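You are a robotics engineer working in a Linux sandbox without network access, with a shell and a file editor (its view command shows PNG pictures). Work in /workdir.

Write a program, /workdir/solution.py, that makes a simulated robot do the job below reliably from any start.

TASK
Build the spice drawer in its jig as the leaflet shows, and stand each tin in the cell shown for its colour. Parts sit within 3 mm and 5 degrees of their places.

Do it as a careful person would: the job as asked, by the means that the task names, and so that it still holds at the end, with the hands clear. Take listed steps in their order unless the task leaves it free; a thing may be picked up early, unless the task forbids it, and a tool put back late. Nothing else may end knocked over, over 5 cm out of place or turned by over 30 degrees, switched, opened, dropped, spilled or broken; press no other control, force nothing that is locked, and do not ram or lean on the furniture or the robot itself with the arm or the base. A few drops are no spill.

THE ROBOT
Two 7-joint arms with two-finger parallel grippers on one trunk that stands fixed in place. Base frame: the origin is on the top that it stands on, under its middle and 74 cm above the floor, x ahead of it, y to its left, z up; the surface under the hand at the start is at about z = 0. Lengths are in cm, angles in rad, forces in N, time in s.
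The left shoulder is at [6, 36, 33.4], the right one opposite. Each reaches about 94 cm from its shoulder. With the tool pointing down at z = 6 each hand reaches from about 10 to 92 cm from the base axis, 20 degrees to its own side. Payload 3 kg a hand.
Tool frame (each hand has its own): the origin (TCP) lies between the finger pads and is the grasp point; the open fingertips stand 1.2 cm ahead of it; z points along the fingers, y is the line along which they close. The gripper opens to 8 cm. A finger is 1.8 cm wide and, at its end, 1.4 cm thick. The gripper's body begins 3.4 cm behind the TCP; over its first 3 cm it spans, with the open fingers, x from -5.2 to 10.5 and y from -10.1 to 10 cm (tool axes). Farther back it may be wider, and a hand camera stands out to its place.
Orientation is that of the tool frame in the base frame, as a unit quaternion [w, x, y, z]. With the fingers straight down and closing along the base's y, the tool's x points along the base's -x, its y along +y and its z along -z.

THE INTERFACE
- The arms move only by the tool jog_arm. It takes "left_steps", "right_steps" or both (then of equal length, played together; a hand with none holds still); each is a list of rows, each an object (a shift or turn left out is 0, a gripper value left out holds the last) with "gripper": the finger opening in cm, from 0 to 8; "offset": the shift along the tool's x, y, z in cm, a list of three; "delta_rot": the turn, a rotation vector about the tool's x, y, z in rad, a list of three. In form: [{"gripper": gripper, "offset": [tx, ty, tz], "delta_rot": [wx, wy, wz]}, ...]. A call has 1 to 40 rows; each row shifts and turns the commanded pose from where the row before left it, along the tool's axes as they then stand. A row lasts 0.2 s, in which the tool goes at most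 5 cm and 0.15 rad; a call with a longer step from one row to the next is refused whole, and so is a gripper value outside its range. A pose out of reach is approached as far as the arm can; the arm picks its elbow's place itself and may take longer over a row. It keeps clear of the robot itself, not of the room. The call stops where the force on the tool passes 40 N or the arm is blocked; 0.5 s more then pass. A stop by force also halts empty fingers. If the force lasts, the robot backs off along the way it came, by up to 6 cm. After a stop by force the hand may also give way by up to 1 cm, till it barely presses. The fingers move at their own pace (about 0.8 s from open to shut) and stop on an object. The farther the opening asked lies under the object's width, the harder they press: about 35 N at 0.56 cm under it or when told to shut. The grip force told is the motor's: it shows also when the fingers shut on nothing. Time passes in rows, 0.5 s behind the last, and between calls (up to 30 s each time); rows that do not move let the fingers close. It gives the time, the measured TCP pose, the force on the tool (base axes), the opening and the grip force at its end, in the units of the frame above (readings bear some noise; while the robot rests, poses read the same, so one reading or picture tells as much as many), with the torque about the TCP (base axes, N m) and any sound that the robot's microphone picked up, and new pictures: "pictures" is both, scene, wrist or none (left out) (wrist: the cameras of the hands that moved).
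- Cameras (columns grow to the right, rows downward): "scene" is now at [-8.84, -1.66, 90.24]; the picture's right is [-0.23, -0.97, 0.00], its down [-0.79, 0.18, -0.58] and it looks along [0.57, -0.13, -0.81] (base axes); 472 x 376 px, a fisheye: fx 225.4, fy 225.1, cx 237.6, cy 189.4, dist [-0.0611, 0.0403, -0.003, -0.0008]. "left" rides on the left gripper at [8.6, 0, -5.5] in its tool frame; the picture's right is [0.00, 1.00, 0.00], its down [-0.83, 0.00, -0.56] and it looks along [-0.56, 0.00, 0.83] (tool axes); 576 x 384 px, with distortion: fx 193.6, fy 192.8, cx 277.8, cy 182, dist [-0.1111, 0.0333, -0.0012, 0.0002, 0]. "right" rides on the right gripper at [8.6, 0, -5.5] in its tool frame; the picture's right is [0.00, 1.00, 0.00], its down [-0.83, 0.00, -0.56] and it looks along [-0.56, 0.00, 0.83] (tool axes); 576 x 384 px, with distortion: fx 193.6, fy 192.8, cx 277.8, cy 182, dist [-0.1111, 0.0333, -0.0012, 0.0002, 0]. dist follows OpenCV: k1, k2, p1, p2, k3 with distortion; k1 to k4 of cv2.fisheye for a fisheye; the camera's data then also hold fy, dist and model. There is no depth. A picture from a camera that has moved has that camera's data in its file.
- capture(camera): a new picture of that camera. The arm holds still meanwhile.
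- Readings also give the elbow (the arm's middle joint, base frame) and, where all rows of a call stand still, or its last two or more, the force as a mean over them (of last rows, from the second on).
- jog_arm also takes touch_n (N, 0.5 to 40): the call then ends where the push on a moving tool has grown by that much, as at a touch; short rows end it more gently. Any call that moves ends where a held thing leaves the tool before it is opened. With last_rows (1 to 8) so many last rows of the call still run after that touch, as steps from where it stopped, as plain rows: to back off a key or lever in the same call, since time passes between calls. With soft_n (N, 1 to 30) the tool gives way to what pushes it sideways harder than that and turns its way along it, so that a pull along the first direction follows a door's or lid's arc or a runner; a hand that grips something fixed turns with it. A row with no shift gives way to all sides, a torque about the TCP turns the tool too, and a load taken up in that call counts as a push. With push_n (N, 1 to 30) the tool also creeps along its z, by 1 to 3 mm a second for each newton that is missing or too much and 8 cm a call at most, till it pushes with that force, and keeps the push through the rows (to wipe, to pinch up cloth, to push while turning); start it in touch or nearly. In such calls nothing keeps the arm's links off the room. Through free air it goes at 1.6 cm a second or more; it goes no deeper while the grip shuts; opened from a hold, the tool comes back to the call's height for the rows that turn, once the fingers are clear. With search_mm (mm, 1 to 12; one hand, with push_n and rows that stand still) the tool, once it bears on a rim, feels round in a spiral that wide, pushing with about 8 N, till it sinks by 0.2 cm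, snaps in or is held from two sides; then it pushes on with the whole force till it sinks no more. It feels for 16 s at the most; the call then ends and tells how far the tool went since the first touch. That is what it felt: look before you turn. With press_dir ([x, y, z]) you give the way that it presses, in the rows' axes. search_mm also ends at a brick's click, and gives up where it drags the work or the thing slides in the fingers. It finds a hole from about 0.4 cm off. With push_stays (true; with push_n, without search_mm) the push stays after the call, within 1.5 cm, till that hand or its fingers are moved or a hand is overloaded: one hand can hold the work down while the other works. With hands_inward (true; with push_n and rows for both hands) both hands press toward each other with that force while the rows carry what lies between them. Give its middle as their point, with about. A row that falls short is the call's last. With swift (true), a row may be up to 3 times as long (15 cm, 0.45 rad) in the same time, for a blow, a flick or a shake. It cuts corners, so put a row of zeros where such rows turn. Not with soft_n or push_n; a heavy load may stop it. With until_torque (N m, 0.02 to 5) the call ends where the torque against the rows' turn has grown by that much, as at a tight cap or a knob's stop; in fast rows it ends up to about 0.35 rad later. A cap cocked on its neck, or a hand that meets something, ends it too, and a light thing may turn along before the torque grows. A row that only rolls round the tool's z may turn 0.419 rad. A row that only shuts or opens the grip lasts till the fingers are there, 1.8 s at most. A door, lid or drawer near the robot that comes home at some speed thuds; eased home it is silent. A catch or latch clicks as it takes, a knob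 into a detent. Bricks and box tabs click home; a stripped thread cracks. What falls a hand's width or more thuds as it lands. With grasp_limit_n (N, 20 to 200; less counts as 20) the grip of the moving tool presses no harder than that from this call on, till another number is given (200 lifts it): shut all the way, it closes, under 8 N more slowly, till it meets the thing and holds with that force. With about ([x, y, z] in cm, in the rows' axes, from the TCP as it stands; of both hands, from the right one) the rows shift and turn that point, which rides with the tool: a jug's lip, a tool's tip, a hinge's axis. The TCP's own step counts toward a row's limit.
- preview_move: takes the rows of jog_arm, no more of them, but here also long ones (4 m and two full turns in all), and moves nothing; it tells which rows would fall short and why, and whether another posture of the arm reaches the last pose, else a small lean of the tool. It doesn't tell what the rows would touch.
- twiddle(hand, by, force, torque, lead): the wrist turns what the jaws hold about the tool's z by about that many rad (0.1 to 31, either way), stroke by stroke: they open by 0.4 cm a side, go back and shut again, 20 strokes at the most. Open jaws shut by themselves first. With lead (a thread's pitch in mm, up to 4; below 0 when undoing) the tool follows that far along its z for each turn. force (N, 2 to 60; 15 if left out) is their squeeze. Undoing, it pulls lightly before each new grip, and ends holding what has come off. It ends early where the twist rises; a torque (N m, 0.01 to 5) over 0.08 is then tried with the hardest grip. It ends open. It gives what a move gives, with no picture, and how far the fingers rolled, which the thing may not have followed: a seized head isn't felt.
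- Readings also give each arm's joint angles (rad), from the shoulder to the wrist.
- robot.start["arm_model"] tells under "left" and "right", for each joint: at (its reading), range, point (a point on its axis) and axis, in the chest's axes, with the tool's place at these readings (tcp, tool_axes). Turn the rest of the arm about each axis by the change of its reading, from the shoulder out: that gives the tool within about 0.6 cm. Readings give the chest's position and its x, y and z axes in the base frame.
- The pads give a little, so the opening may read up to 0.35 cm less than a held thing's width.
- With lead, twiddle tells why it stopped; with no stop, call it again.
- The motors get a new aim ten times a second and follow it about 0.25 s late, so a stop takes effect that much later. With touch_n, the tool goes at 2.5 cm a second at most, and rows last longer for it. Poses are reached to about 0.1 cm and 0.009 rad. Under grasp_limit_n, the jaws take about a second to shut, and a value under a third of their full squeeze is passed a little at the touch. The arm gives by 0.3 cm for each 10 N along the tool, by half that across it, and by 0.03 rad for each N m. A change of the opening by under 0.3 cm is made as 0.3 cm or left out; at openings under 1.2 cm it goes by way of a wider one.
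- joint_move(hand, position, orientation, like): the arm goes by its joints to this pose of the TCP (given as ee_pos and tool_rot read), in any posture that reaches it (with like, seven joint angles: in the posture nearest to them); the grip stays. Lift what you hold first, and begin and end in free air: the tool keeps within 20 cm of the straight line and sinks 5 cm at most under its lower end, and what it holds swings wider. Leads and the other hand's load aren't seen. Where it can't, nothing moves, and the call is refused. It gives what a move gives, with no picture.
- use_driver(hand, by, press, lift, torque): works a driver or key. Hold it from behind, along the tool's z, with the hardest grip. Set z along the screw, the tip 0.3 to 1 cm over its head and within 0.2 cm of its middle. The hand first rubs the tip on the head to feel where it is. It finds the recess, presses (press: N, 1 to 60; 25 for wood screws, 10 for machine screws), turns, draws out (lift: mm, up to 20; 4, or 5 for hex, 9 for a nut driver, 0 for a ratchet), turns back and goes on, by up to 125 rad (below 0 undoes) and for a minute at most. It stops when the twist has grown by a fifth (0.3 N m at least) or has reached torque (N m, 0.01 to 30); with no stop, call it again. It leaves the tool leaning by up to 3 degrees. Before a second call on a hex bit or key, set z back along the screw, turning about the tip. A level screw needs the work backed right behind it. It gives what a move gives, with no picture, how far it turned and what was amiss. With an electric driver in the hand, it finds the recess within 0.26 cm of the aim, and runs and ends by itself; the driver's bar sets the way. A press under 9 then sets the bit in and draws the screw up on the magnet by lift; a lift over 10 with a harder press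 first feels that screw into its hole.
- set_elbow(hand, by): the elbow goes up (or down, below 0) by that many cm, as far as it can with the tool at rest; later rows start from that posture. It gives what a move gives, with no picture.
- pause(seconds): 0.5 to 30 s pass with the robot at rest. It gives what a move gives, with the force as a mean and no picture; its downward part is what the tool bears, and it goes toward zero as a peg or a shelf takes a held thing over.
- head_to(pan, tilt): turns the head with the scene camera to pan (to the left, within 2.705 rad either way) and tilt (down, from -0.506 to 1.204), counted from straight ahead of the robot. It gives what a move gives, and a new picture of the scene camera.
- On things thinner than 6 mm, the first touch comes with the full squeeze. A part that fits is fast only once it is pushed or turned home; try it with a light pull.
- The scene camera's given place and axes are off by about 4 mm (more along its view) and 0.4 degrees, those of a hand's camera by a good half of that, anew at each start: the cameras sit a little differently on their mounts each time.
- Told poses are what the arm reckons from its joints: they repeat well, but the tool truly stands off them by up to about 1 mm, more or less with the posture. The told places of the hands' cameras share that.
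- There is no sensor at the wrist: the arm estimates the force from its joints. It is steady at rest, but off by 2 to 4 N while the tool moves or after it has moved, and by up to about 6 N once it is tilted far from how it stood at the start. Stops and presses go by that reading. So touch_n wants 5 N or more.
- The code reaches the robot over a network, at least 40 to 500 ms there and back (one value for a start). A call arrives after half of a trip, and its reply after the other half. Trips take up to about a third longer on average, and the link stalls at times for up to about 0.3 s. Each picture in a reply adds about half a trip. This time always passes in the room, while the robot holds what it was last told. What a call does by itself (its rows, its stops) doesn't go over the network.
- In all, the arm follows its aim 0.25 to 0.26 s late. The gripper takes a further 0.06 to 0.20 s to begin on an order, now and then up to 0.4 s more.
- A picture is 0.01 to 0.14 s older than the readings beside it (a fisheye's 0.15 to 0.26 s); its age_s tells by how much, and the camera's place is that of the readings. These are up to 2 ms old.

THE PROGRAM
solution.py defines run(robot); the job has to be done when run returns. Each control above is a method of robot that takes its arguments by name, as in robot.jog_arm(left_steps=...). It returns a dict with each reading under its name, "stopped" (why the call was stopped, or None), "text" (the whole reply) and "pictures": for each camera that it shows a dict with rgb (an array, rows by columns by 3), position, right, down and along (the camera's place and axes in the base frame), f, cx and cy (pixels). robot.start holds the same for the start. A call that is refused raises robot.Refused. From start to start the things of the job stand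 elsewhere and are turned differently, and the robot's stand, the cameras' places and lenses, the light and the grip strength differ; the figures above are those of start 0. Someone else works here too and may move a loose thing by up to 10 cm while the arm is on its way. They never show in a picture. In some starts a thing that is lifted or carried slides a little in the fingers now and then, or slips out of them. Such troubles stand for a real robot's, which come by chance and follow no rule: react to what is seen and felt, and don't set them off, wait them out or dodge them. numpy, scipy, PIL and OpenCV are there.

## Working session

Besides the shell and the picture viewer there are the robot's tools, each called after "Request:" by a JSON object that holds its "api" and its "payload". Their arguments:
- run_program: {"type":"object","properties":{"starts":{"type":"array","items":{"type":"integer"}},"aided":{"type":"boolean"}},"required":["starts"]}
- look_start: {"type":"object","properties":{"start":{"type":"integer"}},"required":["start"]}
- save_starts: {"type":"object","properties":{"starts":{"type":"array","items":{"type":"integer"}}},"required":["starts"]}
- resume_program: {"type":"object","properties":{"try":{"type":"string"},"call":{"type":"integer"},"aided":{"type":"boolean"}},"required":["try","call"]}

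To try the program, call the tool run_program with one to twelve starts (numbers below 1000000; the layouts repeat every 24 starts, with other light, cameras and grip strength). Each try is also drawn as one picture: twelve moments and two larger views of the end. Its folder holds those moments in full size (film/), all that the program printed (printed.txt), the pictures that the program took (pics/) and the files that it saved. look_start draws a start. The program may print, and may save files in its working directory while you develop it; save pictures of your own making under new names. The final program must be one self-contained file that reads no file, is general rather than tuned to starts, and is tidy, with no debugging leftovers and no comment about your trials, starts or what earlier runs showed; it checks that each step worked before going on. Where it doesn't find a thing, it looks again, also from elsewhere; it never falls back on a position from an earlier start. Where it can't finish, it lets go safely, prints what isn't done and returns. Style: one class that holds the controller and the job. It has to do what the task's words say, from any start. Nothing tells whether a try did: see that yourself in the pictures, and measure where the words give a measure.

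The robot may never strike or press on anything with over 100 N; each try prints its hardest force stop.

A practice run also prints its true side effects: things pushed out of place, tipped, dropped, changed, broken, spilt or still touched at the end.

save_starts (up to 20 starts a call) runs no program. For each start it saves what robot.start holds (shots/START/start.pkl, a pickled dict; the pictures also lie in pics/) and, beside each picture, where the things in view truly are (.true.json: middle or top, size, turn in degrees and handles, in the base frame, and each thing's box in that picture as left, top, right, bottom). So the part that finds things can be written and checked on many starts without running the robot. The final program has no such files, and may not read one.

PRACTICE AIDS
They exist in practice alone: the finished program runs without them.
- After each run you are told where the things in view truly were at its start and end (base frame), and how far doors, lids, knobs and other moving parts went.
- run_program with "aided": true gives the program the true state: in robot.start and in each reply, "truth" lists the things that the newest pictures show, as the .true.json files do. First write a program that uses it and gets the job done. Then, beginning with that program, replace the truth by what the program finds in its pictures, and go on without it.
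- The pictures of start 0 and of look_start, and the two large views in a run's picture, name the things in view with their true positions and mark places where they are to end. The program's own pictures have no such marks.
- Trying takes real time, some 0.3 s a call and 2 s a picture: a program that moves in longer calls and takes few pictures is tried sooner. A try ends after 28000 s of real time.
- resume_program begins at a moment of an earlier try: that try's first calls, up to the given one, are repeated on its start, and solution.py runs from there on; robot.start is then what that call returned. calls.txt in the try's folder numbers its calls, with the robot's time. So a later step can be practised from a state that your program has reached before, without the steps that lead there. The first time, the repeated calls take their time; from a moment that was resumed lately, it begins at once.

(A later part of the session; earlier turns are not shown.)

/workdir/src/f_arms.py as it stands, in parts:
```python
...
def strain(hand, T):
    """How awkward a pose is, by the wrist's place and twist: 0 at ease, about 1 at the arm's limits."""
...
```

```bash
cd /workdir && cat dev/tv.sh; for s in 73 74; do echo == $s; grep -v -E "racked|held|ENTER|INSERT|seated|slip" runs/034_start$s/trace.txt | cut -c1-190; done
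```

```text
#!/bin/bash
# tv.sh RUN from to : trace without the routine lines
awk -v a=${2:-0} -v b=${3:-99999} '{ if (match($0,/#[0-9]+/)) n=substr($0,RSTART+1,RLENGTH-1)+0; if (n>=a && n<=b) print }' /workdir/runs/$1/trace.txt | grep -v " held \|STOP.*changed by\|ENTER\|INSERT.*True\| seated \|^ *tins" | sed 's/  */ /g; s/\[ /[/g; s/ \]/]/g; s/ divider//; s/tin for cell /tin/' | cut -c1-${4:-190}
== 73
{'tin for cell 3': 2, 'tin for cell 4': 19, 'tin for cell 1': 5, 'tin for cell 10': 8, 'tin for cell 2': 2, 'tin for cell 8': 4, 'tin for cell 5': 11}
#54 survey jig [30.01  7.08] 0.0014 page [53.88  4.38] L [ 0.04 -0.    0.11 -0.08  0.31 -0.05] R [ 0.07  0.02 -0.15 -0.08  0.26  0.21] 
   tins [ 20.1 -41.7] [ 15.9 -25.6] [ 24.8 -21.4] [  8.1 -10.7] [ 47.9 -21.2] [ 33.1 -36.2] [ 40.1 -19.5] [ 41.  -30.8] [ 50.7 -30.3] [ 21.8 -33.8]
  #84 STOP stopped in row 8 (left hand): the force on the tool changed by as much as was asked; the commanded pose now li [38.6, 22.29, 7.26] [-0.2, -0.6, 0.7]
  #127 STOP stopped in row 10 (left hand): the force on the tool changed by as much as was asked; the commanded pose now l [38.69, -8.28, 7.27] [1.6, -0.5, 0.4]
  #154 STOP stopped in row 10 (left hand): the force on the tool changed by as much as was asked; the commanded pose now l [47.42, 7.02, 7.27] [-0.6, 1.5, 4.6]
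  #181 STOP stopped in row 10 (left hand): the force on the tool changed by as much as was asked; the commanded pose now l [41.19, 7.04, 5.66] [0.3, 0.2, 2.6]
  #206 STOP stopped in row 9 (left hand): the force on the tool changed by as much as was asked; the commanded pose now li [35.18, 7.05, 5.67] [0.4, -0.2, 2.0]
  #239 STOP stopped in row 10 (left hand): the force on the tool changed by as much as was asked; the commanded pose now l [42.92, -2.06, 5.69] [0.9, 0.2, 0.7]
  #270 STOP stopped in row 9 (left hand): the force on the tool changed by as much as was asked; the commanded pose now li [42.87, 3.89, 5.65] [0.3, 1.0, 0.5]
  #309 STOP stopped in row 8 (left hand): the force on the tool changed by as much as was asked; the commanded pose now li [42.88, 10.0, 5.68] [0.3, -0.4, 2.4]
  #350 STOP stopped in row 9 (left hand): the force on the tool changed by as much as was asked; the commanded pose now li [42.87, 15.81, 5.67] [-0.7, -0.1, 0.5]
#357 PLAN tin for cell 1 [ 20.13 -41.74   0.  ] right [15.26 -0.39  6.88  0.04 -0.8   0.  ] open 5.6 strain 0.31 1
  #358 tin right [ 20.15 -41.82   0.01] moved [ 0.02 -0.08] merit 0.58 inJ  T paprika [20.1, -41.9, 3.5] y85.0 t0 [0.0, 6.9]
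  #361 took right w 3.7 tool in thing [   0.03    0.      6.95   -0.   -234.16   -0.  ]
#363 DROP tin for cell 1 [ 31.21 -46.32  16.47]
#378 MATCH tin for cell 1 [ 33.   -46.96] merit 0.83 [ 33.81 -47.47   2.2 ] yaw -24 tilt 90 T paprika [33.7, -47.6, 2.3] y66.0 t90 [-0.6, 5.2]
#381 PLAN tin for cell 1 [ 30.67 -46.04   2.22] right [29.44 -0.39  2.79 -0.03 -0.01  0.17] open 6.4 strain 0.43 2
  #382 tin right [ 30.79 -46.07   2.29] moved [ 0.12 -0.02] merit 0.64 inJ  T paprika [33.7, -47.6, 2.3] y66.0 t90 [-0.6, 5.2]
  #385 took right w 4.48 tool in thing [ -0.59   0.     2.79   0.   157.08   0.  ]
  #394 took left w 3.7 tool in thing [ -0.02   0.     6.66   0.   314.16   0.  ]
  #396 PASSED TIN to left 3.7 T paprika [39.9, 2.4, 22.6] y-164.0 t1 [19.2, 26.1]
  #400 over [44.33 18.96  0.78] [42.01 -0.42 13.85 -0.46  0.    0.  ]
  #404 STOP stopped in row 5 (left hand): the force on the tool changed by as much as was asked; the commanded pose now li [44.17, 19.07, 8.04] [0.9, -0.4, 1.9]
  #407 tin left [44.15 18.97  0.82] moved [-0.01 -0.03] merit 0.52 inJ [-0.01 -0.05] T paprika [44.2, 19.0, 4.3] y-130.0 t0 [0.8, 7.7]
#412 PLAN tin for cell 2 [ 15.94 -25.57  -0.  ] right [14.39  0.81  6.88  0.24 -0.8   0.  ] open 5.6 strain 0.41 1
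  #413 tin right [ 15.9  -25.57   0.  ] moved [-0.04  0.  ] merit 0.69 inJ  T sage ti [15.9, -25.6, 3.5] y-27.0 t0 [0.0, 6.9]
  #416 took right w 3.74 tool in thing [   0.03    0.      6.81   -0.   -234.16   -0.  ]
#418 DROP tin for cell 2 [ 15.82 -25.47  20.93]
#433 MATCH tin for cell 2 [ 15.83 -25.48] merit 0.76 [ 21.96 -28.35   2.2 ] yaw -1 tilt 90 T sage ti [22.0, -28.5, 2.3] y88.0 t90 [-0.9, 5.6]
#438 PLAN tin for cell 3 [ 24.81 -21.36  -0.  ] left [60.39 -1.25  6.81 -1.01  0.3  -0.  ] open 5.6 strain 0.27 1
  #439 tin left [ 24.76 -21.19   0.08] moved [-0.05  0.17] merit 0.55 inJ  T turmeri [24.8, -21.4, 3.5] y-139.0 t0 [0.0, 6.9]
  #442 took left w 3.7 tool in thing [ -0.     0.     6.79   0.   284.16   0.  ]
#444 DROP tin for cell 3 [ 27.63 -19.86  16.54]
#461 MATCH tin for cell 3 [ 27.7  -19.84] merit 0.81 [ 24.21 -21.2    3.43] yaw -154 tilt 1 T turmeri [24.2, -21.3, 3.5] y-141.0 t0 [0.0, 6.9]
#467 PLAN tin for cell 3 [ 24.21 -21.2    0.  ] left [60.05 -1.26  6.81 -1.18  0.3   0.  ] open 5.6 strain 0.30 2
  #468 tin left [ 24.1  -21.12   0.08] moved [-0.11  0.08] merit 0.54 inJ  T turmeri [24.2, -21.3, 3.5] y-141.0 t0 [0.0, 6.9]
  #471 took left w 3.74 tool in thing [  0.01   0.     6.81   0.   284.16   0.  ]
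  #473 over [ 31.83 -16.97  -0.09] [58.99 -1.12 13.24 -0.63  0.3  -0.  ]
  #476 STOP stopped in row 9 (left hand): the force on the tool changed by as much as was asked; the commanded pose now li [31.9, -17.0, 6.82] [-0.6, -1.5, 1.0]
#484 PLAN tin for cell 2 [ 18.51 -28.27   2.2 ] right [17.86  0.47  2.66  1.08 -0.7  -0.  ] open 8.0 strain 0.51 1
  #485 tin right [ 18.49 -28.34   2.23] moved [-0.01 -0.07] merit 0.73 inJ  T sage ti [22.0, -28.5, 2.3] y88.0 t90 [-0.9, 5.6]
  #488 took right w 6.88 tool in thing [  -0.08   -0.58    3.45 -157.08   -0.     -0.  ]
  #491 over [ 57.82 -38.99  -0.14] [51.86 -0.06  9.3   0.06 -0.    0.  ]
  #494 STOP stopped in row 8 (right hand): the force on the tool changed by as much as was asked; the commanded pose now l [57.93, -39.01, 2.87] [0.4, 0.0, 1.5]
#496 TROUBLE the tin for cell 2 lies on the table and may have rolled merit 0.73
#509 MATCH tin for cell 2 [ 57.84 -35.56] merit 0.81 [ 58.29 -38.91   2.28] yaw -90 tilt 90 T sage ti [58.2, -39.0, 2.3] y0.0 t90 [-0.5, 5.1]
#512 PLAN tin for cell 2 [ 58.3  -35.46   2.3 ] right [52.34 -0.04  2.88 -1.53 -0.01  0.  ] open 6.4 strain 0.40 1
  #513 tin right [ 58.36 -35.68   2.32] moved [ 0.06 -0.22] merit 0.62 inJ  T sage ti [58.2, -39.0, 2.3] y0.0 t90 [-0.5, 5.1]
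  #515 tin right [ 58.37 -35.64   2.34] moved [0.01 0.04] merit 0.64 inJ  T sage ti [58.2, -39.0, 2.3] y0.0 t90 [-0.5, 5.1]
  #518 took right w 4.48 tool in thing [ -0.63   0.     2.84   0.   157.08   0.  ]
  #522 STOP stopped in row 13 (right hand): the arm was blocked (forearm on something outside); the commanded pose is now  [41.64, 0.51, 22.34] [-0.5, 3.6, 0.8]
#522 TROUBLE the right arm was stopped on its way merit 0.64
  #524 over [ 57.82 -34.99  -0.13] [51.84  0.02  9.12  0.16 -0.   -0.  ]
  #527 STOP stopped in row 8 (right hand): the force on the tool changed by as much as was asked; the commanded pose now l [57.86, -34.95, 2.9] [-0.4, 0.5, 0.6]
#529 TROUBLE the tin for cell 2 lies on the table and may have rolled merit 0.64
#542 MATCH tin for cell 2 [ 55.06 -35.46] merit 0.84 [ 58.6  -35.83   2.26] yaw 10 tilt 90 T sage ti [58.6, -36.0, 2.3] y100.0 t90 [-0.4, 5.0]
#542 GIVEUP tin for cell 2
#545 PLAN tin for cell 3 [ 31.83 -16.97  -0.09] right [32.07  0.63  6.51  0.41  0.    0.  ] open 5.6 strain 0.26 1
  #546 tin right [ 31.86 -16.85  -0.04] moved [0.03 0.12] merit 0.62 inJ  T turmeri [31.8, -17.0, 3.5] y-101.0 t0 [0.0, 6.9]
  #549 took right w 3.74 tool in thing [  0.04   0.     6.54   0.   314.16   0.  ]
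  #551 over [44.15  7.02  0.76] [57.41  0.84 13.99  0.55  0.01 -0.  ]
  #555 STOP stopped in row 9 (right hand): the force on the tool changed by as much as was asked; the commanded pose now l [44.17, 7.1, 7.25] [0.0, -0.5, 2.3]
  #558 tin right [44.16  7.01  0.71] moved [ 0. -0.] merit 0.61 inJ [ 0.01 -0.02] T turmeri [44.2, 6.8, 4.3] y-82.0 t0 [0.8, 7.7]
#561 PLAN tin for cell 4 [  8.13 -10.68   0.  ] right [25.39  1.49  6.89 -1.14 -0.55 -0.  ] open 5.6 strain 0.33 1
  #562 tin right [  8.18 -10.63   0.  ] moved [0.06 0.05] merit 0.62 inJ  T pepper  [8.2, -10.8, 3.5] y-40.0 t0 [0.0, 6.9]
  #565 took right w 3.7 tool in thing [   0.06    0.      6.84   -0.   -259.16   -0.  ]
  #567 SOUND ['heard: thud']
#567 DROP tin for cell 4 [42.33 -0.18 24.38]
#582 MATCH tin for cell 4 [42.21 -0.24] merit 0.55 [39.34 -1.75  7.78] yaw 78 tilt 1 T pepper  [39.3, -1.9, 7.9] y-2.0 t0 [4.4, 11.3]
#595 MATCH tin for cell 4 [39.34 -1.75] merit 0.65 [39.39 -1.8   7.8 ] yaw 57 tilt 1 T pepper  [39.3, -1.9, 7.9] y-2.0 t0 [4.4, 11.3]
#598 PLAN tin for cell 4 [39.39 -1.8   4.35] right [47.78  0.8  10.95  0.42  0.    0.  ] open 4.6 strain 0.00 2
  #599 tin right [39.35 -1.71  4.33] moved [-0.04  0.08] merit 0.51 inJ  T pepper  [39.3, -1.9, 7.9] y-2.0 t0 [4.4, 11.3]
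  #602 took right w 3.74 tool in thing [ -0.03   0.     6.64   0.   314.16   0.  ]
  #604 over [44.16  1.03  0.7 ] [53.2   0.77 13.73  0.45  0.    0.  ]
  #608 STOP stopped in row 9 (right hand): the force on the tool changed by as much as was asked; the commanded pose now l [44.17, 1.07, 7.39] [0.5, -0.2, 3.6]
  #611 tin right [44.09  1.09  0.72] moved [-0.07  0.02] merit 0.57 inJ [-0.08 -0.01] T pepper  [44.1, 0.9, 4.3] y-2.0 t0 [0.8, 7.7]
#614 PLAN tin for cell 5 [ 47.89 -21.22  -0.  ] right [44.42  0.34  6.6   0.53 -0.    0.  ] open 5.6 strain 0.00 1
  #615 tin right [ 47.92 -21.18   0.03] moved [0.03 0.04] merit 0.72 inJ  T mace ti [47.9, -21.3, 3.5] y-63.0 t0 [0.0, 6.9]
  #618 took right w 3.74 tool in thing [  0.03   0.     6.6    0.   314.16   0.  ]
  #620 over [44.17 -4.9   0.69] [49.17  0.68 13.74  0.54 -0.   -0.  ]
  #624 STOP stopped in row 7 (right hand): the force on the tool changed by as much as was asked; the commanded pose now l [44.17, -4.86, 7.4] [0.3, -0.5, 2.6]
  #627 tin right [44.15 -4.83  0.75] moved [0.02 0.06] merit 0.65 inJ [0.   0.05] T mace ti [44.2, -5.0, 4.3] y-43.0 t0 [0.8, 7.7]
#630 PLAN tin for cell 6 [ 33.08 -36.21  -0.  ] right [27.08 -0.01  6.81  0.01 -0.3  -0.  ] open 5.6 strain 0.15 1
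  #631 tin right [ 33.14 -36.23   0.01] moved [ 0.06 -0.02] merit 0.65 inJ  T juniper [33.1, -36.3, 3.5] y-25.0 t0 [0.0, 6.9]
  #634 took right w 3.74 tool in thing [  -0.01    0.      6.77   -0.   -284.16   -0.  ]
  #636 over [38.18 19.13  0.7 ] [63.81  1.04 14.06  0.53 -0.3  -0.  ]
  #640 STOP stopped in row 9 (right hand): the force on the tool changed by as much as was asked; the commanded pose now l [38.2, 19.03, 7.51] [0.2, -0.1, 3.1]
  #643 tin right [38.15 19.07  0.7 ] moved [0.02 0.03] merit 0.57 inJ [0.02 0.01] T juniper [38.2, 19.0, 4.3] y65.0 t0 [0.8, 7.7]
#646 PLAN tin for cell 7 [ 40.12 -19.47  -0.  ] right [37.91  0.45  6.6   0.42 -0.    0.  ] open 5.6 strain 0.00 1
  #647 tin right [ 40.54 -18.81   0.04] moved [0.42 0.66] merit 0.73 inJ  T salt ti [40.5, -18.9, 3.5] y-18.0 t0 [0.0, 6.9]
  #650 took right w 3.74 tool in thing [ -0.02   0.     6.65   0.   314.16   0.  ]
  #652 over [38.13 13.05  0.67] [58.68  0.99 13.63  0.58 -0.    0.  ]
  #656 STOP stopped in row 9 (right hand): the force on the tool changed by as much as was asked; the commanded pose now l [38.22, 13.08, 7.44] [1.0, -1.2, 0.8]
  #659 tin right [38.11 13.19  0.72] moved [-0.03  0.13] merit 0.59 inJ [-0.03  0.12] T salt ti [38.2, 13.0, 4.3] y22.0 t0 [0.8, 7.7]
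#662 PLAN tin for cell 8 [ 41.   -30.76  -0.  ] right [35.38  0.15  6.6   0.55  0.    0.  ] open 5.6 strain 0.00 1
  #663 tin right [ 40.93 -30.9   -0.  ] moved [-0.07 -0.13] merit 0.66 inJ  T sage ti [58.6, -36.0, 2.3] y100.0 t90 [-0.4, 5.0]
  #666 took right w 3.7 tool in thing [  0.04   0.     6.53   0.   314.16   0.  ]
  #668 SOUND ['heard: thud']
#668 DROP tin for cell 8 [ 43.65 -22.59  16.55]
#683 MATCH tin for cell 8 [ 43.66 -22.58] merit 0.70 [ 41.98 -30.16   2.12] yaw -101 tilt 90 T sage ti [58.6, -36.0, 2.3] y100.0 t90 [-0.4, 5.0]
#686 PLAN tin for cell 8 [ 42.63 -26.77   2.12] right [35.48  0.08  2.12  1.3   0.32  0.  ] open 5.6 strain 0.04 2
  #687 tin right [ 42.65 -26.57   2.18] moved [0.01 0.21] merit 0.40 inJ  T sage ti [58.6, -36.0, 2.3] y100.0 t90 [-0.4, 5.0]
  #689 tin right [ 42.59 -26.69   2.24] moved [-0.06 -0.12] merit 0.47 inJ  T sage ti [58.6, -36.0, 2.3] y100.0 t90 [-0.4, 5.0]
  #692 took right w 3.7 tool in thing [   0.01    0.      6.64   -0.   -189.16   -0.  ]
  #695 over [ 35.86 -20.94  -0.08] [33.53  0.47 13.04 -1.51 -1.25  0.  ]
  #698 STOP stopped in row 9 (right hand): the force on the tool changed by as much as was asked; the commanded pose now l [35.81, -20.95, 6.48] [0.5, 1.7, 2.6]
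#703 PLAN tin for cell 8 [ 35.86 -20.94  -0.08] right [33.44  0.47  6.52  0.58  0.    0.  ] open 5.6 strain 0.11 1
  #704 tin right [ 35.93 -20.96  -0.08] moved [ 0.07 -0.02] merit 0.60 inJ  T cloves  [35.9, -21.1, 3.5] y102.0 t0 [0.0, 6.9]
  #707 took right w 3.74 tool in thing [ -0.06   0.     6.52   0.   314.16   0.  ]
  #709 over [38.14  7.07  0.72] [53.73  0.93 13.86  0.47  0.   -0.  ]
  #713 STOP stopped in row 9 (right hand): the force on the tool changed by as much as was asked; the commanded pose now l [38.24, 7.07, 7.2] [-0.6, 0.5, 2.9]
  #716 tin right [38.09  7.08  0.72] moved [-0.09  0.03] merit 0.64 inJ [-0.09  0.04] T long di [35.2, 6.9, 2.6] y-90.0 t0 [0.8, 4.4]
#719 PLAN tin for cell 9 [ 50.67 -30.32  -0.  ] right [45.03  0.13  6.6   0.57  0.    0.  ] open 5.6 strain 0.00 1
  #720 tin right [ 50.71 -30.32   0.01] moved [0.04 0.  ] merit 0.72 inJ  T sage ti [58.6, -36.0, 2.3] y100.0 t90 [-0.4, 5.0]
  #723 took right w 3.74 tool in thing [  0.02   0.     6.6    0.   314.16   0.  ]
  #725 over [38.19  1.05  0.72] [48.95  0.86 13.78  0.54 -0.    0.  ]
  #729 STOP stopped in row 8 (right hand): the force on the tool changed by as much as was asked; the commanded pose now l [38.11, 1.22, 7.43] [-0.1, 0.1, 2.0]
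  #732 tin right [38.05  1.33  0.71] moved [-0.1   0.22] merit 0.63 inJ [-0.11  0.25] T short d [40.6, 4.0, 2.6] y0.0 t0 [0.8, 4.4]
  #735 took right w 3.74 tool in thing [  0.03   0.     6.64   0.   314.16   0.  ]
  #739 tin right [38.09  1.08  0.73] moved [-0.08  0.  ] merit 0.58 inJ [-0.06 -0.03] T short d [40.6, 4.0, 2.6] y0.0 t0 [0.8, 4.4]
  #742 preview row 22: the arm would meet the other arm; short by 1.4 cm and 0.0 rad;
  #743 preview row 22: the arm would meet the other arm; short by 1.4 cm and 0.0 rad;
#747 PLAN tin for cell 10 [ 21.76 -33.85  -0.  ] left [71.62 -1.35  6.89 -1.62  0.55  0.  ] open 5.6 strain 0.54 2
  #748 tin left [ 21.83 -33.62   0.08] moved [0.06 0.23] merit 0.67 inJ  T drawer  [39.5, -8.3, 3.4] y0.0 t180 [0.8, 6.0]
  #751 took left w 3.7 tool in thing [ -0.06   0.     6.94   0.   259.16   0.  ]
  #753 SOUND ['heard: thud']
#753 DROP tin for cell 10 [ 36.45 -26.    16.49]
#770 MATCH tin for cell 10 [ 36.4  -26.05] merit 0.79 [ 37.46 -31.75   2.26] yaw -79 tilt 91 T sage ti [58.6, -36.0, 2.3] y100.0 t90 [-0.4, 5.0]
#773 PLAN tin for cell 10 [ 36.82 -28.35   2.3 ] right [31.71  0.15  2.87 -1.54 -0.01  0.  ] open 6.4 strain 0.41 3
  #774 tin right [ 36.95 -28.51   2.32] moved [ 0.13 -0.15] merit 0.68 inJ  T drawer  [39.5, -8.3, 3.4] y0.0 t180 [0.8, 6.0]
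< truncated lines 136-165 >
...] right [54.54  0.21  6.6   0.49  0.    0.  ] open 5.6 strain 0.00 1
  #360 tin right [ 59.44 -24.57   0.03] moved [0.08 0.1 ] merit 0.73 inJ  T sage ti [59.5, -24.4, 3.5] y-97.0 t0 [0.0, 6.9]
  #363 took right w 3.74 tool in thing [ -0.03   0.     6.57   0.   314.16   0.  ]
  #365 SOUND ['heard: thud']
#365 DROP tin for cell 2 [ 49.41 -15.4   16.55]
#380 MATCH tin for cell 2 [ 49.47 -15.44] merit 0.79 [ 45.92 -18.66   2.26] yaw 179 tilt 90 T sage ti [46.0, -18.6, 2.3] y-90.0 t90 [-0.4, 5.0]
#383 PLAN tin for cell 6 [ 39.97 -19.89  -0.  ] right [37.6   0.44  6.6   0.43 -0.    0.  ] open 5.6 strain 0.00 1
  #384 tin right [ 39.59 -19.94   0.02] moved [-0.38 -0.06] merit 0.69 inJ  T juniper [39.6, -19.8, 3.5] y16.0 t0 [0.0, 6.9]
  #387 took right w 3.7 tool in thing [ -0.12   0.     6.58   0.   314.16   0.  ]
  #389 over [ 57.69 -39.12   0.  ] [51.86 -0.06 13.12  0.59 -0.   -0.  ]
  #392 STOP stopped in row 10 (right hand): the force on the tool changed by as much as was asked; the commanded pose now  [57.65, -39.11, 6.57] [-1.4, 0.7, -0.5]
#397 PLAN tin for cell 2 [ 49.37 -18.71   2.26] right [40.64  0.44  2.25 -0.45  0.32  0.17] open 4.6 strain 0.05 1
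  #398 tin right [ 49.41 -18.72   2.3 ] moved [ 0.04 -0.01] merit 0.58 inJ  T sage ti [46.0, -18.6, 2.3] y-90.0 t90 [-0.4, 5.0]
  #401 took right w 3.74 tool in thing [  -0.      0.      6.64   -0.   -189.16   -0.  ]
  #404 over [ 55.76 -29.11  -0.01] [50.25  0.14 13.2   0.03 -1.24  0.  ]
  #407 STOP stopped in row 9 (right hand): the force on the tool changed by as much as was asked; the commanded pose now l [55.73, -29.08, 6.72] [0.4, 1.4, 1.3]
#412 PLAN tin for cell 2 [ 55.76 -29.11  -0.01] right [50.24  0.14  6.59  0.56  0.    0.  ] open 5.6 strain 0.00 1
  #413 tin right [ 55.67 -29.18   0.02] moved [-0.09 -0.07] merit 0.71 inJ  T sage ti [55.7, -29.1, 3.5] y-59.0 t0 [0.0, 6.9]
  #416 took right w 3.7 tool in thing [ -0.08   0.     6.61   0.   314.16   0.  ]
  #418 over [44.36 12.97  0.74] [62.37  0.9  13.77  0.48  0.   -0.  ]
  #422 STOP stopped in row 9 (right hand): the force on the tool changed by as much as was asked; the commanded pose now l [44.31, 12.92, 7.39] [-1.8, 1.4, 0.2]
  #425 tin right [44.36 13.02  0.76] moved [0.09 0.11] merit 0.66 inJ [0.06 0.08] T sage ti [44.3, 13.0, 4.3] y-20.0 t0 [0.8, 7.7]
#428 PLAN tin for cell 3 [ 18.85 -12.45  -0.  ] right [26.83  1.07  6.81  0.15 -0.3   0.  ] open 5.6 strain 0.17 1
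  #429 tin right [ 18.85 -12.43   0.03] moved [0.   0.02] merit 0.64 inJ  T turmeri [18.9, -12.3, 3.5] y-73.0 t0 [0.0, 6.9]
  #432 took right w 3.7 tool in thing [   0.07    0.      6.79   -0.   -284.16   -0.  ]
  #434 SOUND ['heard: thud']
#434 DROP tin for cell 3 [30.35 -7.6  24.48]
#449 MATCH tin for cell 3 [30.28 -7.66] merit 0.83 [24.02 -9.97  2.3 ] yaw -178 tilt 91 T turmeri [24.1, -9.9, 2.3] y-90.0 t90 [-0.3, 4.9]
#452 PLAN tin for cell 4 [20.24 -4.73 -0.  ] right [34.36  1.14  6.6   0.43  0.    0.  ] open 5.6 strain 0.02 1
  #453 tin right [20.19 -4.76  0.01] moved [-0.05 -0.03] merit 0.55 inJ  T pepper  [20.2, -4.6, 3.5] y-21.0 t0 [0.0, 6.9]
  #456 took right w 3.74 tool in thing [ -0.01   0.     6.56   0.   314.16   0.  ]
  #458 SOUND ['heard: thud']
#458 DROP tin for cell 4 [ 41.66 -19.12  13.14]
#473 MATCH tin for cell 4 [ 41.68 -19.08] merit 0.54 [ 41.86 -19.5    3.55] yaw -83 tilt 0 T pepper  [41.9, -19.3, 3.5] y-61.0 t0 [0.0, 6.9]
#486 MATCH tin for cell 4 [ 35.68 -14.08] merit 0.60 [ 41.83 -19.33   3.31] yaw -125 tilt 1 T pepper  [41.9, -19.3, 3.5] y-61.0 t0 [0.0, 6.9]
#491 PLAN tin for cell 3 [27.47 -9.97  2.36] left [48.31 -1.26  2.25  1.26  0.34  0.  ] open 5.6 strain 0.53 1
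  #492 tin left [27.61 -9.92  2.37] moved [0.14 0.05] merit 0.66 inJ  T turmeri [24.1, -9.9, 2.3] y-90.0 t90 [-0.3, 4.9]
  #495 took left w 3.66 tool in thing [  -0.      0.      6.64   -0.   -189.16   -0.  ]
  #499 over [ 41.65 -37.04  -0.05] [81.32 -1.12 13.2  -2.73 -1.25  0.  ]
  #502 STOP stopped in row 10 (left hand): the force on the tool changed by as much as was asked; the commanded pose now l [41.66, -37.08, 6.59] [-0.7, -0.3, 0.0]
#511 PLAN tin for cell 3 [ 41.65 -37.04  -0.05] right [35.67 -0.03  6.55  0.55  0.    0.  ] open 5.6 strain 0.00 1
  #512 tin right [ 41.58 -37.36  -0.01] moved [-0.07 -0.32] merit 0.65 inJ  T turmeri [41.6, -37.3, 3.5] y59.0 t0 [0.0, 6.9]
  #515 took right w 3.7 tool in thing [  0.04   0.     6.57   0.   314.16   0.  ]
  #517 over [44.25  6.95  0.73] [57.6   0.84 13.67  0.55 -0.    0.  ]
  #521 STOP stopped in row 9 (right hand): the force on the tool changed by as much as was asked; the commanded pose now l [44.27, 6.94, 7.33] [-1.7, 1.5, 0.7]
  #524 tin right [44.26  6.86  0.79] moved [-0.   -0.05] merit 0.65 inJ [-0.02 -0.06] T turmeri [44.2, 7.0, 4.3] y109.0 t0 [0.8, 7.7]
#527 PLAN tin for cell 4 [ 41.83 -19.33   0.  ] right [39.51  0.44  6.6   0.44  0.    0.  ] open 5.6 strain 0.00 2
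  #528 tin right [ 41.91 -19.41   0.01] moved [ 0.08 -0.08] merit 0.59 inJ  T pepper  [41.9, -19.3, 3.5] y-61.0 t0 [0.0, 6.9]
  #530 STOP stopped in row 4 (right hand): the force on the tool changed by as much as was asked; the commanded pose now l [41.98, -19.47, 8.14] [-0.3, 0.7, 0.6]
#532 TROUBLE the tin for cell 4 is not between the fingers merit 0.59
#545 MATCH tin for cell 4 [ 41.91 -19.41] merit 0.58 [ 41.83 -19.44   3.46] yaw -68 tilt 1 T pepper  [41.9, -19.3, 3.5] y-61.0 t0 [0.0, 6.9]
#548 PLAN tin for cell 4 [ 41.83 -19.44   0.  ] right [39.47  0.43  6.6   0.61  0.    0.  ] open 5.6 strain 0.01 3
  #549 tin right [ 41.9  -19.34  -0.  ] moved [0.07 0.1 ] merit 0.62 inJ  T pepper  [41.9, -19.3, 3.5] y-61.0 t0 [0.0, 6.9]
  #552 took right w 3.7 tool in thing [ -0.     0.     6.58   0.   314.16   0.  ]
  #554 over [44.25  0.92  0.71] [53.16  0.77 13.81  0.46 -0.    0.  ]
  #558 STOP stopped in row 9 (right hand): the force on the tool changed by as much as was asked; the commanded pose now l [44.3, 0.91, 7.36] [-1.2, 1.0, -0.5]
  #561 tin right [44.35  0.9   0.74] moved [ 0.09 -0.02] merit 0.58 inJ [ 0.1  -0.02] T pepper  [44.3, 0.9, 4.3] y-51.0 t0 [0.8, 7.7]
#564 PLAN tin for cell 5 [ 42.68 -44.57  -0.  ] right [37.67 -0.23  6.6   0.58 -0.   -0.  ] open 5.6 strain 0.00 1
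  #565 tin right [ 42.76 -44.69   0.03] moved [ 0.08 -0.12] merit 0.68 inJ  T mace ti [42.9, -44.6, 3.5] y-119.0 t0 [0.0, 6.9]
  #568 took right w 3.74 tool in thing [  0.01   0.     6.61   0.   314.16   0.  ]
  #570 SOUND ['heard: thud']
#570 DROP tin for cell 5 [ 48.35 -26.32  16.52]
#585 MATCH tin for cell 5 [ 48.36 -26.33] merit 0.56 [ 42.96 -23.62   3.29] yaw -143 tilt 2 T mace ti [48.5, -29.5, 3.5] y-100.0 t0 [0.0, 6.9]
#588 PLAN tin for cell 5 [ 42.96 -23.62   0.  ] right [38.98  0.32  6.6   0.55  0.    0.  ] open 5.6 strain 0.00 2
  #589 tin right [ 43.04 -23.81  -0.01] moved [ 0.08 -0.18] merit 0.56 inJ  T mace ti [48.5, -29.5, 3.5] y-100.0 t0 [0.0, 6.9]
  #592 took right w 3.74 tool in thing [  0.01   0.     6.6    0.   314.16   0.  ]
  #594 over [44.22 -5.08  0.72] [49.18  0.68 13.86  0.55 -0.    0.  ]
  #598 STOP stopped in row 9 (right hand): the force on the tool changed by as much as was asked; the commanded pose now l [44.3, -5.0, 7.39] [-1.7, -0.1, -1.3]
  #601 tin right [44.25 -5.06  0.77] moved [0.01 0.01] merit 0.58 inJ [0.03 0.02] T short d [40.7, -2.0, 2.6] y-1.0 t0 [0.8, 4.4]
#604 PLAN tin for cell 6 [ 57.69 -39.12   0.  ] right [51.79 -0.06  6.6   0.58  0.    0.  ] open 5.6 strain 0.00 1
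  #605 tin right [ 57.74 -39.16   0.02] moved [ 0.04 -0.04] merit 0.68 inJ  T juniper [57.8, -39.0, 3.5] y-4.0 t0 [0.0, 6.9]
  #608 took right w 3.7 tool in thing [  0.02   0.     6.58   0.   314.16   0.  ]
  #610 over [38.37 18.95  0.74] [63.88  1.04 14.    0.53 -0.    0.  ]
  #614 STOP stopped in row 10 (right hand): the force on the tool changed by as much as was asked; the commanded pose now  [38.3, 19.02, 7.38] [-1.1, -0.9, 0.2]
  #617 tin right [38.2  18.99  0.76] moved [-0.05  0.04] merit 0.51 inJ [-0.03  0.05] T juniper [38.2, 19.1, 4.3] y56.0 t0 [0.8, 7.7]
#620 PLAN tin for cell 7 [20.  12.8  0. ] right [50.77  1.29  6.81 -1.29 -0.3   0.  ] open 5.6 strain 0.27 1
  #621 tin right [19.96 12.6   0.03] moved [-0.04 -0.2 ] merit 0.59 inJ  T salt ti [20.0, 12.7, 3.5] y116.0 t0 [0.0, 6.9]
  #624 took right w 3.74 tool in thing [   0.02    0.      6.8    -0.   -284.16   -0.  ]
  #626 SOUND ['heard: thud']
#626 DROP tin for cell 7 [28.67 10.11 24.57]
#643 MATCH tin for cell 7 [28.63 10.14] merit 0.30 [5.58 2.9  6.79] yaw 168 tilt 32 T salt ti [11.2, 22.5, 2.3] y163.0 t90 [-0.3, 4.9]
#647 MATCH tin for cell 7 [5.58 2.9 ] merit 0.00 [28.63 10.14 21.19] yaw 6 tilt 0 T long di [35.3, 7.1, 2.6] y-90.0 t0 [0.8, 4.4]
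#660 MATCH tin for cell 7 [22.63 15.14] merit 0.10 [50.05 -8.57 12.49] yaw 29 tilt 95 T drawer  [39.6, -8.3, 3.4] y0.0 t180 [0.8, 6.0]
#675 MATCH tin for cell 7 [28.63 -9.86] merit 0.30 [ 5.26 -2.69  7.45] yaw 160 tilt 34 T salt ti [11.2, 22.5, 2.3] y163.0 t90 [-0.3, 4.9]
#690 MATCH tin for cell 7 [28.63 30.14] merit 0.27 [60.24 52.03 12.18] yaw -73 tilt 83 T drawer  [39.7, 22.3, 3.4] y0.0 t0 [0.8, 6.0]
#700 MATCH tin for cell 7 [10.63 10.14] merit 0.84 [11.4  22.44  2.48] yaw -108 tilt 90 T salt ti [11.2, 22.5, 2.3] y163.0 t90 [-0.3, 4.9]
#710 MATCH tin for cell 7 [11.4  22.44] merit 0.88 [11.38 22.45  2.54] yaw 72 tilt 90 T salt ti [11.2, 22.5, 2.3] y163.0 t90 [-0.3, 4.9]
  #713 preview row 36: the arm would meet the robot's body; short by 1.6 cm and 0.0 r
  #714 preview row 22: the arm would meet the robot's body; short by 1.3 cm and 0.0 r
#717 PLAN tin for cell 7 [12.42 25.74  2.54] left [14.58 -1.19  2.99 -0.69 -0.7  -0.17] open 6.4 strain 0.51 3
  #718 tin left [12.48 25.77  2.52] moved [0.06 0.03] merit 0.84 inJ  T salt ti [11.2, 22.5, 2.3] y163.0 t90 [-0.3, 4.9]
  #721 took left w 4.51 tool in thing [ -0.48   0.     3.32   0.   227.08   0.  ]
  #724 over [ 33.69 -27.04  -0.02] [68.93 -1.15  9.39  1.51 -0.7  -0.  ]
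  #727 STOP stopped in row 7 (left hand): the force on the tool changed by as much as was asked; the commanded pose now li [34.01, -26.92, 3.03] [-1.5, -0.4, -0.8]
#729 TROUBLE the tin for cell 7 lies on the table and may have rolled merit 0.84
#745 MATCH tin for cell 7 [ 30.89 -28.06] merit 0.80 [ 33.96 -26.77   2.31] yaw 19 tilt 90 T salt ti [34.0, -26.7, 2.3] y-70.0 t90 [-0.2, 4.8]
#748 PLAN tin for cell 7 [ 30.71 -27.92   2.29] right [28.8   0.31  2.9   0.03  0.    0.17] open 6.4 strain 0.50 1
  #749 tin right [ 30.74 -27.9    2.29] moved [0.03 0.02] merit 0.52 inJ  T salt ti [34.0, -26.7, 2.3] y-70.0 t90 [-0.2, 4.8]
  #752 took right w 4.48 tool in thing [ -0.62   0.     2.77   0.   157.08   0.  ]
  #761 took left w 3.7 tool in thing [ -0.     0.     6.65   0.   314.16   0.  ]
  #763 PASSED TIN to left 3.7 T salt ti [40.0, 2.6, 22.8] y82.0 t1 [19.3, 26.3]
  #767 over [38.2  12.94  0.73] [39.63 -0.62 13.8  -0.43  0.   -0.  ]
  #771 STOP stopped in row 10 (left hand): the force on the tool changed by as much as was asked; the commanded pose now l [38.52, 13.08, 7.36] [-1.9, 0.3, -0.9]
  #774 tin left [38.54 13.12  0.93] moved [0.09 0.06] merit 0.64 inJ [0.1  0.08] T salt ti [38.4, 13.1, 4.3] y104.0 t0 [0.8, 7.7]
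#779 PLAN tin for cell 8 [ 47.04 -30.28  -0.  ] right [41.44  0.14  6.6   0.56  0.   -0.  ] open 5.6 strain 0.00 1
  #780 tin right [ 48.4  -29.65   0.02] moved [1.35 0.63] merit 0.70 inJ  T mace ti [48.5, -29.5, 3.5] y-100.0 t0 [0.0, 6.9]
  #783 took right w 3.7 tool in thing [  0.     0.     6.6    0.   314.16   0.  ]
  #785 over [38.42  7.04  0.85] [53.75  0.93 13.92  0.65 -0.01 -0.  ]
  #789 STOP stopped in row 8 (right hand): the force on the tool changed by as much as was asked; the commanded pose now l [38.34, 7.02, 7.38] [-1.2, -0.9, -0.1]
  #792 tin right [38.26  7.14  0.76] moved [-0.02  0.16] merit 0.65 inJ [0.01 0.17] T mace ti [38.3, 7.2, 4.3] y-50.0 t0 [0.8, 7.7]
  #795 took right w 3.7 tool in thing [ -0.04   0.     6.61   0.   314.16   0.  ]
  #799 tin right [38.3   6.94  0.76] moved [ 0.05 -0.03] merit 0.63 inJ [ 0.02 -0.02] T mace ti [38.3, 7.0, 4.3] y-50.0 t0 [0.8, 7.7]
#802 PLAN tin for cell 9 [ 27.16 -17.93  -0.  ] right [27.82  0.71  6.81  0.17 -0.3   0.  ] open 5.6 strain 0.07 1
  #803 tin right [ 27.14 -17.97   0.03] moved [-0.02 -0.04] merit 0.60 inJ  T drawer  [39.6, -8.3, 3.4] y0.0 t180 [0.8, 6.0]
  #806 took right w 3.74 tool in thing [   0.07    0.      6.84   -0.   -284.16   -0.  ]
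#808 DROP tin for cell 9 [41.28 -3.61 16.45]
#823 MATCH tin for cell 9 [42.33 -1.95] merit 0.71 [32.2  -3.61  3.03] yaw -88 tilt 91 T short d [40.8, -2.0, 2.6] y-1.0 t0 [0.8, 4.4]
  #831 preview row 5: the arm would meet the other arm; short by 1.0 cm and 0.035 rad
#837 MATCH tin for cell 9 [32.2  -3.61] merit 0.69 [32.26 -3.65  2.86] yaw 90 tilt 89 T drawer  [39.6, -8.3, 3.4] y0.0 t180 [0.8, 6.0]
#837 TROUBLE the tin for cell 9 is where no hand can take it merit 0.48
#850 MATCH tin for cell 9 [32.34 -7.1 ] merit 0.73 [32.26 -3.68  2.96] yaw 94 tilt 91 T drawer  [39.6, -8.3, 3.4] y0.0 t180 [0.8, 6.0]
#850 TROUBLE the tin for cell 9 is where no hand can take it merit 0.48
#863 MATCH tin for cell 9 [32.32 -7.13] merit 0.72 [32.25 -3.64  2.85] yaw 88 tilt 88 T drawer  [39.6, -8.3, 3.4] y0.0 t180 [0.8, 6.0]
#863 TROUBLE the tin for cell 9 is where no hand can take it merit 0.47
#876 MATCH tin for cell 9 [32.32 -7.09] merit 0.71 [32.25 -3.71  2.93] yaw 89 tilt 89 T drawer  [39.6, -8.3, 3.4] y0.0 t180 [0.8, 6.0]
#876 TROUBLE the tin for cell 9 is where no hand can take it merit 0.45
#876 GIVEUP tin for cell 9
#879 PLAN tin for cell 10 [ 18.29 -28.77  -0.  ] right [14.26  0.53  6.88 -0.01 -0.8   0.  ] open 5.6 strain 0.41 1
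  #880 tin right [ 18.36 -28.8    0.  ] moved [ 0.06 -0.03] merit 0.71 inJ  T drawer  [39.6, -8.3, 3.4] y0.0 t180 [0.8, 6.0]
  #883 took right w 3.7 tool in thing [  -0.01    0.      6.88   -0.   -234.16   -0.  ]
  #885 SOUND ['heard: thud']
#885 DROP tin for cell 10 [ 26.35 -16.03  24.56]
  #895 preview row 7: the arm would meet the other arm; short by 1.6 cm and 0.07 rad;
#901 MATCH tin for cell 10 [ 26.35 -16.02] merit 0.75 [ 23.3  -13.45   2.31] yaw 109 tilt 89 T drawer  [39.6, -8.3, 3.4] y0.0 t180 [0.8, 6.0]
#904 PLAN tin for cell 10 [ 24.44 -16.71   2.28] right [27.4   0.85  2.85  1.06  0.31  0.17] open 6.4 strain 0.55 2
  #905 tin right [ 24.48 -16.66   2.32] moved [0.04 0.05] merit 0.48 inJ  T drawer  [39.6, -8.3, 3.4] y0.0 t180 [0.8, 6.0]
  #908 took right w 4.51 tool in thing [ -0.49   0.     1.29   0.   127.08   0.  ]
  #917 took left w 3.74 tool in thing [  0.02   0.     6.65   0.   314.16   0.  ]
  #919 PASSED TIN to left 3.74 T short d [40.7, 4.0, 2.6] y-1.0 t0 [0.8, 4.4]
  #923 over [38.2  -5.03  0.76] [52.07 -0.91 13.85 -0.49  0.   -0.  ]
  #927 STOP stopped in row 9 (left hand): the force on the tool changed by as much as was asked; the commanded pose now li [38.38, -5.02, 7.46] [-0.8, -0.1, -0.3]
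  #930 tin left [38.51 -5.02  0.8 ] moved [ 0.12 -0.01] merit 0.62 inJ [ 0.05 -0.04] T drawer  [39.6, -8.3, 3.4] y0.0 t180 [0.8, 6.0]
```

```bash
cd /workdir && cat > dev/tq.sh <<'E'
#!/bin/bash
# tq.sh RUN from to : only the unusual lines
/workdir/dev/tv.sh $1 ${2:-0} ${3:-99999} 400 | grep -v "racked\| took \| over \| tin left\| tin right\|preview\|SOUND\|PLAN.* 6\.[5-9].*open 5.6\|survey" | sed 's/ T .*//; s/ strain.*//; s/merit /m/; s/the tin/tin/; s/ yaw.*tilt/ t/' | cut -c1-${4:-110}
E
chmod +x dev/tq.sh; dev/tq.sh 034_start76; echo; dev/tq.sh 034_start77
```

```text
{'tin4': 5, 'tin for cell 5': 9, 'tin for cell 9': 7, 'tin for cell 10': 9, 'tin for cell 8': 3, 'tin for cell
 #226 slip True [0. 0. 0.03] tcp [42.6 -2.04 8.11] 
 #251 slip True [-0.15 0. -0.01] tcp [42.45 4.06 10.] 
 #253 slip True [-0.15 0. 0.01] tcp [42.62 3.93 9.42] 
 #255 slip True [-0.15 0. 0.01] tcp [42.55 3.99 8.22] 
 #257 slip True [-0.15 0. -0.01] tcp [42.6 3.95 6.14] 
 #259 slip True [-0.15 0. 0.] tcp [42.64 4.02 5.95] 
 #261 slip True [-0.15 0. -0.01] tcp [42.72 3.98 4.9] 
 #292 slip True [-0.05 0. 0.02] tcp [42.68 10.02 9.36] 
 #294 slip True [-0.2 0. 0.05] tcp [42.64 9.94 8.37] 
 #295 INSERT short 3 (0, 0) False
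#295 TROUBLE the short 3 does not go into its slots m0.00
 #302 PUT BACK [32.94 47.05 0.65]
 #369 slip True [-0.15 0. -0.01] tcp [42.72 16. 10.17] 
 #371 slip True [-0.15 0. -0.01] tcp [42.59 15.94 9.32] 
 #375 slip True [-0.15 -0.1 -0.01] tcp [42.64 15.96 5.75] 
 #377 slip True [-0.15 0. 0.01] tcp [42.71 15.98 4.68] 
#427 DROP tin3 [25.36 11.27 24.51]
#429 TROUBLE tin3 has slipped out of the fingers m0.61
#448 MATCH tin3 [25.3 11.29] m0.85 [15.23 13.02 2.49] t 89
#458 MATCH tin3 [15.23 13.02] m0.84 [15.29 12.98 2.53] t 89
#461 PLAN tin3 [18.74 12.88 2.48] left [25.87 -1.11 3.05 1.08 -0.36 0.17] open 6.4
#477 TROUBLE tin3 lies on the table and may have rolled m0.67
#493 MATCH tin3 [39.74 -18.55] m0.85 [40.82 -15.39 2.23] t 88
#496 PLAN tin3 [40.29 -18.8 2.12] right [39.95 0.52 2.8 0.89 0.03 -0.17] open 6.4
 #511 PASSED TIN to left 3.7
#540 DROP tin4 [45.88 -15.91 16.53]
#542 TROUBLE tin4 has slipped out of the fingers m0.58
#555 MATCH tin4 [45.82 -15.93] m0.75 [48.87 -15.07 2.19] t 93
#564 DROP tin7 [39.87 -38.94 12.96]
#566 TROUBLE tin7 has slipped out of the fingers m0.70
#579 MATCH tin7 [39.85 -38.95] m0.74 [39.02 -38.96 3.47] t 0
#579 TROUBLE tin4 is where no hand can take it m0.43
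#592 MATCH tin4 [47.65 -18.3] m0.74 [48.89 -15.03 2.17] t 88
#592 TROUBLE tin4 is where no hand can take it m0.49
#605 MATCH tin4 [47.69 -18.26] m0.75 [48.89 -15.03 2.17] t 87
#605 TROUBLE tin4 is where no hand can take it m0.48
#618 MATCH tin4 [47.67 -18.26] m0.72 [48.87 -15.02 2.22] t 88
#618 GIVEUP tin4
#627 DROP tin5 [43.44 -7.87 16.38]
#629 TROUBLE tin5 has slipped out of the fingers m0.64
#642 MATCH tin5 [43.48 -7.95] m0.87 [42.07 -17.37 2.21] t 91
#655 MATCH tin5 [42.07 -17.37] m0.86 [42.08 -17.38 2.21] t 91
#658 PLAN tin5 [42.09 -13.93 2.28] right [39.24 0.4 2.15 1.17 0.34 0.] open 4.6
 #665 STOP stopped in row 32 (right hand): the arm was blocked (forearm on something outside); the commanded p
#665 TROUBLE the right arm was stopped on its way m0.58
#675 PLAN tin5 [57.99 -37.04 -0.25] right [52. -0.02 6.35 0.54 0. 0.] open 5.6
#746 TROUBLE tin8 is not between the fingers m0.34
#761 MATCH tin8 [15.6 -16.97] m0.72 [8.24 -13.89 3.44] t 1
#770 DROP tin8 [8.28 -13.87 24.51]
#772 TROUBLE tin8 has slipped out of the fingers m0.52
#779 MATCH tin8 [8.33 -13.87] m0.78 [11.41 -7.59 2.22] t 88
#782 PLAN tin8 [9.84 -10.66 2.12] right [27.16 1.4 2.74 -0.29 -0.27 0.17] open 6.4
 #797 PASSED TIN to left 3.74
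#812 TROUBLE tin8 is not between the fingers m0.57
#825 MATCH tin8 [38.58 6.77] m0.30 [56.92 5.21 2.09] t 115
#838 MATCH tin8 [32.58 11.77] m0.56 [38.25 6.97 4.36] t 1
#851 MATCH tin8 [38.25 6.97] m0.57 [38.35 6.62 4.27] t 4
#854 PLAN tin8 [38.35 6.62 0.8] left [43.71 -0.74 7.4 -0.48 0. 0.] open 4.6
#878 DROP tin9 [26.38 -7.45 16.57]
#880 TROUBLE tin9 has slipped out of the fingers m0.56
#895 MATCH tin9 [28.27 -8.03] m0.81 [23.23 -9.54 2.22] t 90
#898 PLAN tin9 [26.64 -8.97 2.22] right [29.5 1.07 2.22 -0.91 0.32 -0.17] open 4.6
#935 DROP tin10 [29.04 3.92 24.53]
#937 TROUBLE tin10 has slipped out of the fingers m0.70
#959 MATCH tin10 [29.01 3.93] m0.09 [3.86 -8.85 1.81] t 93
#972 MATCH tin10 [23.01 8.93] m0.48 [7.35 -6.05 3.62] t 61
#1021 MATCH tin10 [7.35 -6.05] m0.00 [29. 3.92 21.14] t 0
#1037 MATCH tin10 [29.01 -16.07] m0.39 [-7.1 -6.86 5.76] t 76
#1058 MATCH tin10 [-7.1 -6.86] m0.00 [29. 3.92 21.14] t 0
#1071 MATCH tin10 [29.01 23.93] m0.07 [10. 24.59 7.4] t 119
#1119 MATCH tin10 [11.01 3.93] m0.36 [7.07 -6.76 3.51] t 60
#1151 MATCH tin10 [7.07 -6.76] m0.43 [7.18 -6.56 3.72] t 51
#1164 MATCH tin10 [43.01 3.93] m0.29 [59.29 9.16 2.8] t 92
#1179 MATCH tin10 [15.01 -26.07] m0.37 [7.7 -6.25 4.57] t 75
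#1206 MATCH tin10 [7.7 -6.25] m0.48 [6.87 -6.58 3.75] t 128
#1222 MATCH tin10 [39.01 -34.07] m0.03 [16.36 -36.72 6.53] t 78
#1222 TROUBLE tin10 is not found m0.02
#1222 GIVEUP tin10

{'tin5': 5, 'tin for cell 3': 7, 'tin for cell 2': 6, 'tin for cell 8': 2, 'tin for cell 4': 7, 'tin for cell 
#177 TROUBLE the front long has slipped out of the fingers m0.00
#190 MATCH front long [37.66 38.36] m0.79 [37.67 38.26 2.41] t 1
#193 PLAN front long [37.67 38.24 0.61] left [31.76 0.07 3.61 -0.07 -0. -0.01] open 2.0
 #204 PUT BACK [37.63 38.19 0.63]
 #290 slip True [-0.15 -0.1 -0.01] tcp [42.87 -1.13 8.08] 
 #292 slip True [-0.1 -0.1 -0.04] tcp [42.88 -1.11 5.89] 
 #366 slip True [-0.15 0. 0.01] tcp [42.84 10.94 8.09] 
 #372 slip True [-0.1 0. 0.02] tcp [42.97 10.94 4.72] 
#406 DROP tin2 [50.3 -8.98 16.5]
#408 TROUBLE tin2 has slipped out of the fingers m0.73
#421 MATCH tin2 [50.27 -9.08] m0.67 [54.93 -14.37 3.88] t 26
#421 TROUBLE tin2 is where no hand can take it m0.36
#434 MATCH tin2 [53.54 -13.71] m0.73 [54.93 -14.35 3.82] t 27
#448 TROUBLE tin2 is where no hand can take it m0.73
#461 MATCH tin2 [53.52 -13.69] m0.72 [54.97 -14.34 3.8] t 27
#461 TROUBLE tin2 is where no hand can take it m0.40
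#474 MATCH tin2 [53.58 -13.68] m0.72 [54.95 -14.35 3.81] t 27
#474 GIVEUP tin2
#495 DROP tin5 [33.57 -36.52 16.5]
#497 TROUBLE tin5 has slipped out of the fingers m0.66
#510 MATCH tin5 [36.13 -35.55] m0.79 [32.55 -26.43 2.26] t 90
#523 MATCH tin5 [32.55 -26.43] m0.77 [32.51 -26.43 2.26] t 90
#532 DROP tin3 [31.84 -31.56 16.47]
#534 TROUBLE tin3 has slipped out of the fingers m0.58
#547 MATCH tin3 [31.78 -31.6] m0.78 [30.73 -34.28 3.44] t 0
#584 DROP tin4 [15.37 -9.35 24.45]
#586 TROUBLE tin4 has slipped out of the fingers m0.64
#596 MATCH tin4 [15.31 -9.38] m0.56 [9.39 -15.07 2.06] t 88
#599 PLAN tin4 [11.37 -12.25 1.92] right [21.83 1.4 2.59 -0.44 -0.39 0.] open 5.4
#611 TROUBLE tin4 lies on the table and may have rolled m0.41
#624 MATCH tin4 [47.09 -21.3] m0.62 [46.77 -24.75 2.1] t 90
#629 PLAN tin4 [47.91 -21.49 2.13] left [72.77 -0.97 2.7 -0.93 -0.01 0.] open 6.4
 #644 PASSED TIN to right 3.68
#665 PLAN tin5 [29.61 -28.29 2.25] right [28.25 0.34 2.78 -1.34 -0.52 0.] open 8.0
#679 TROUBLE tin5 lies on the table and may have rolled m0.61
#692 MATCH tin5 [44.6 -21.8] m0.83 [42. -24.15 2.21] t 90
#697 PLAN tin5 [44.71 -22.02 2.21] left [70.11 -1.02 2.8 -1.46 -0. -0.17] open 6.4
 #712 PASSED TIN to right 3.7
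#732 DROP tin6 [46.07 -34.12 16.45]
#734 TROUBLE tin6 has slipped out of the fingers m0.71
#747 MATCH tin6 [46.05 -34.14] m0.80 [41.49 -47.23 2.12] t 90
#760 MATCH tin6 [41.49 -47.23] m0.77 [41.53 -47.23 2.21] t 88
#763 PLAN tin6 [41.36 -43.78 2.09] right [36.67 -0.26 2.72 -1.26 -0.27 0.] open 6.4
 #779 PASSED TIN to left 3.68
#783 TROUBLE the right hand finds no way m0.58
#787 TROUBLE the right hand finds no way m0.58
#791 TROUBLE the right hand finds no way m0.58
#795 TROUBLE the right hand finds no way m0.58
#799 TROUBLE the right hand finds no way m0.58
#803 TROUBLE the right hand finds no way m0.58
#807 TROUBLE the right hand finds no way m0.58
#807 GIVEUP tin6
#839 TROUBLE the right hand does not get to its goal m0.58
```

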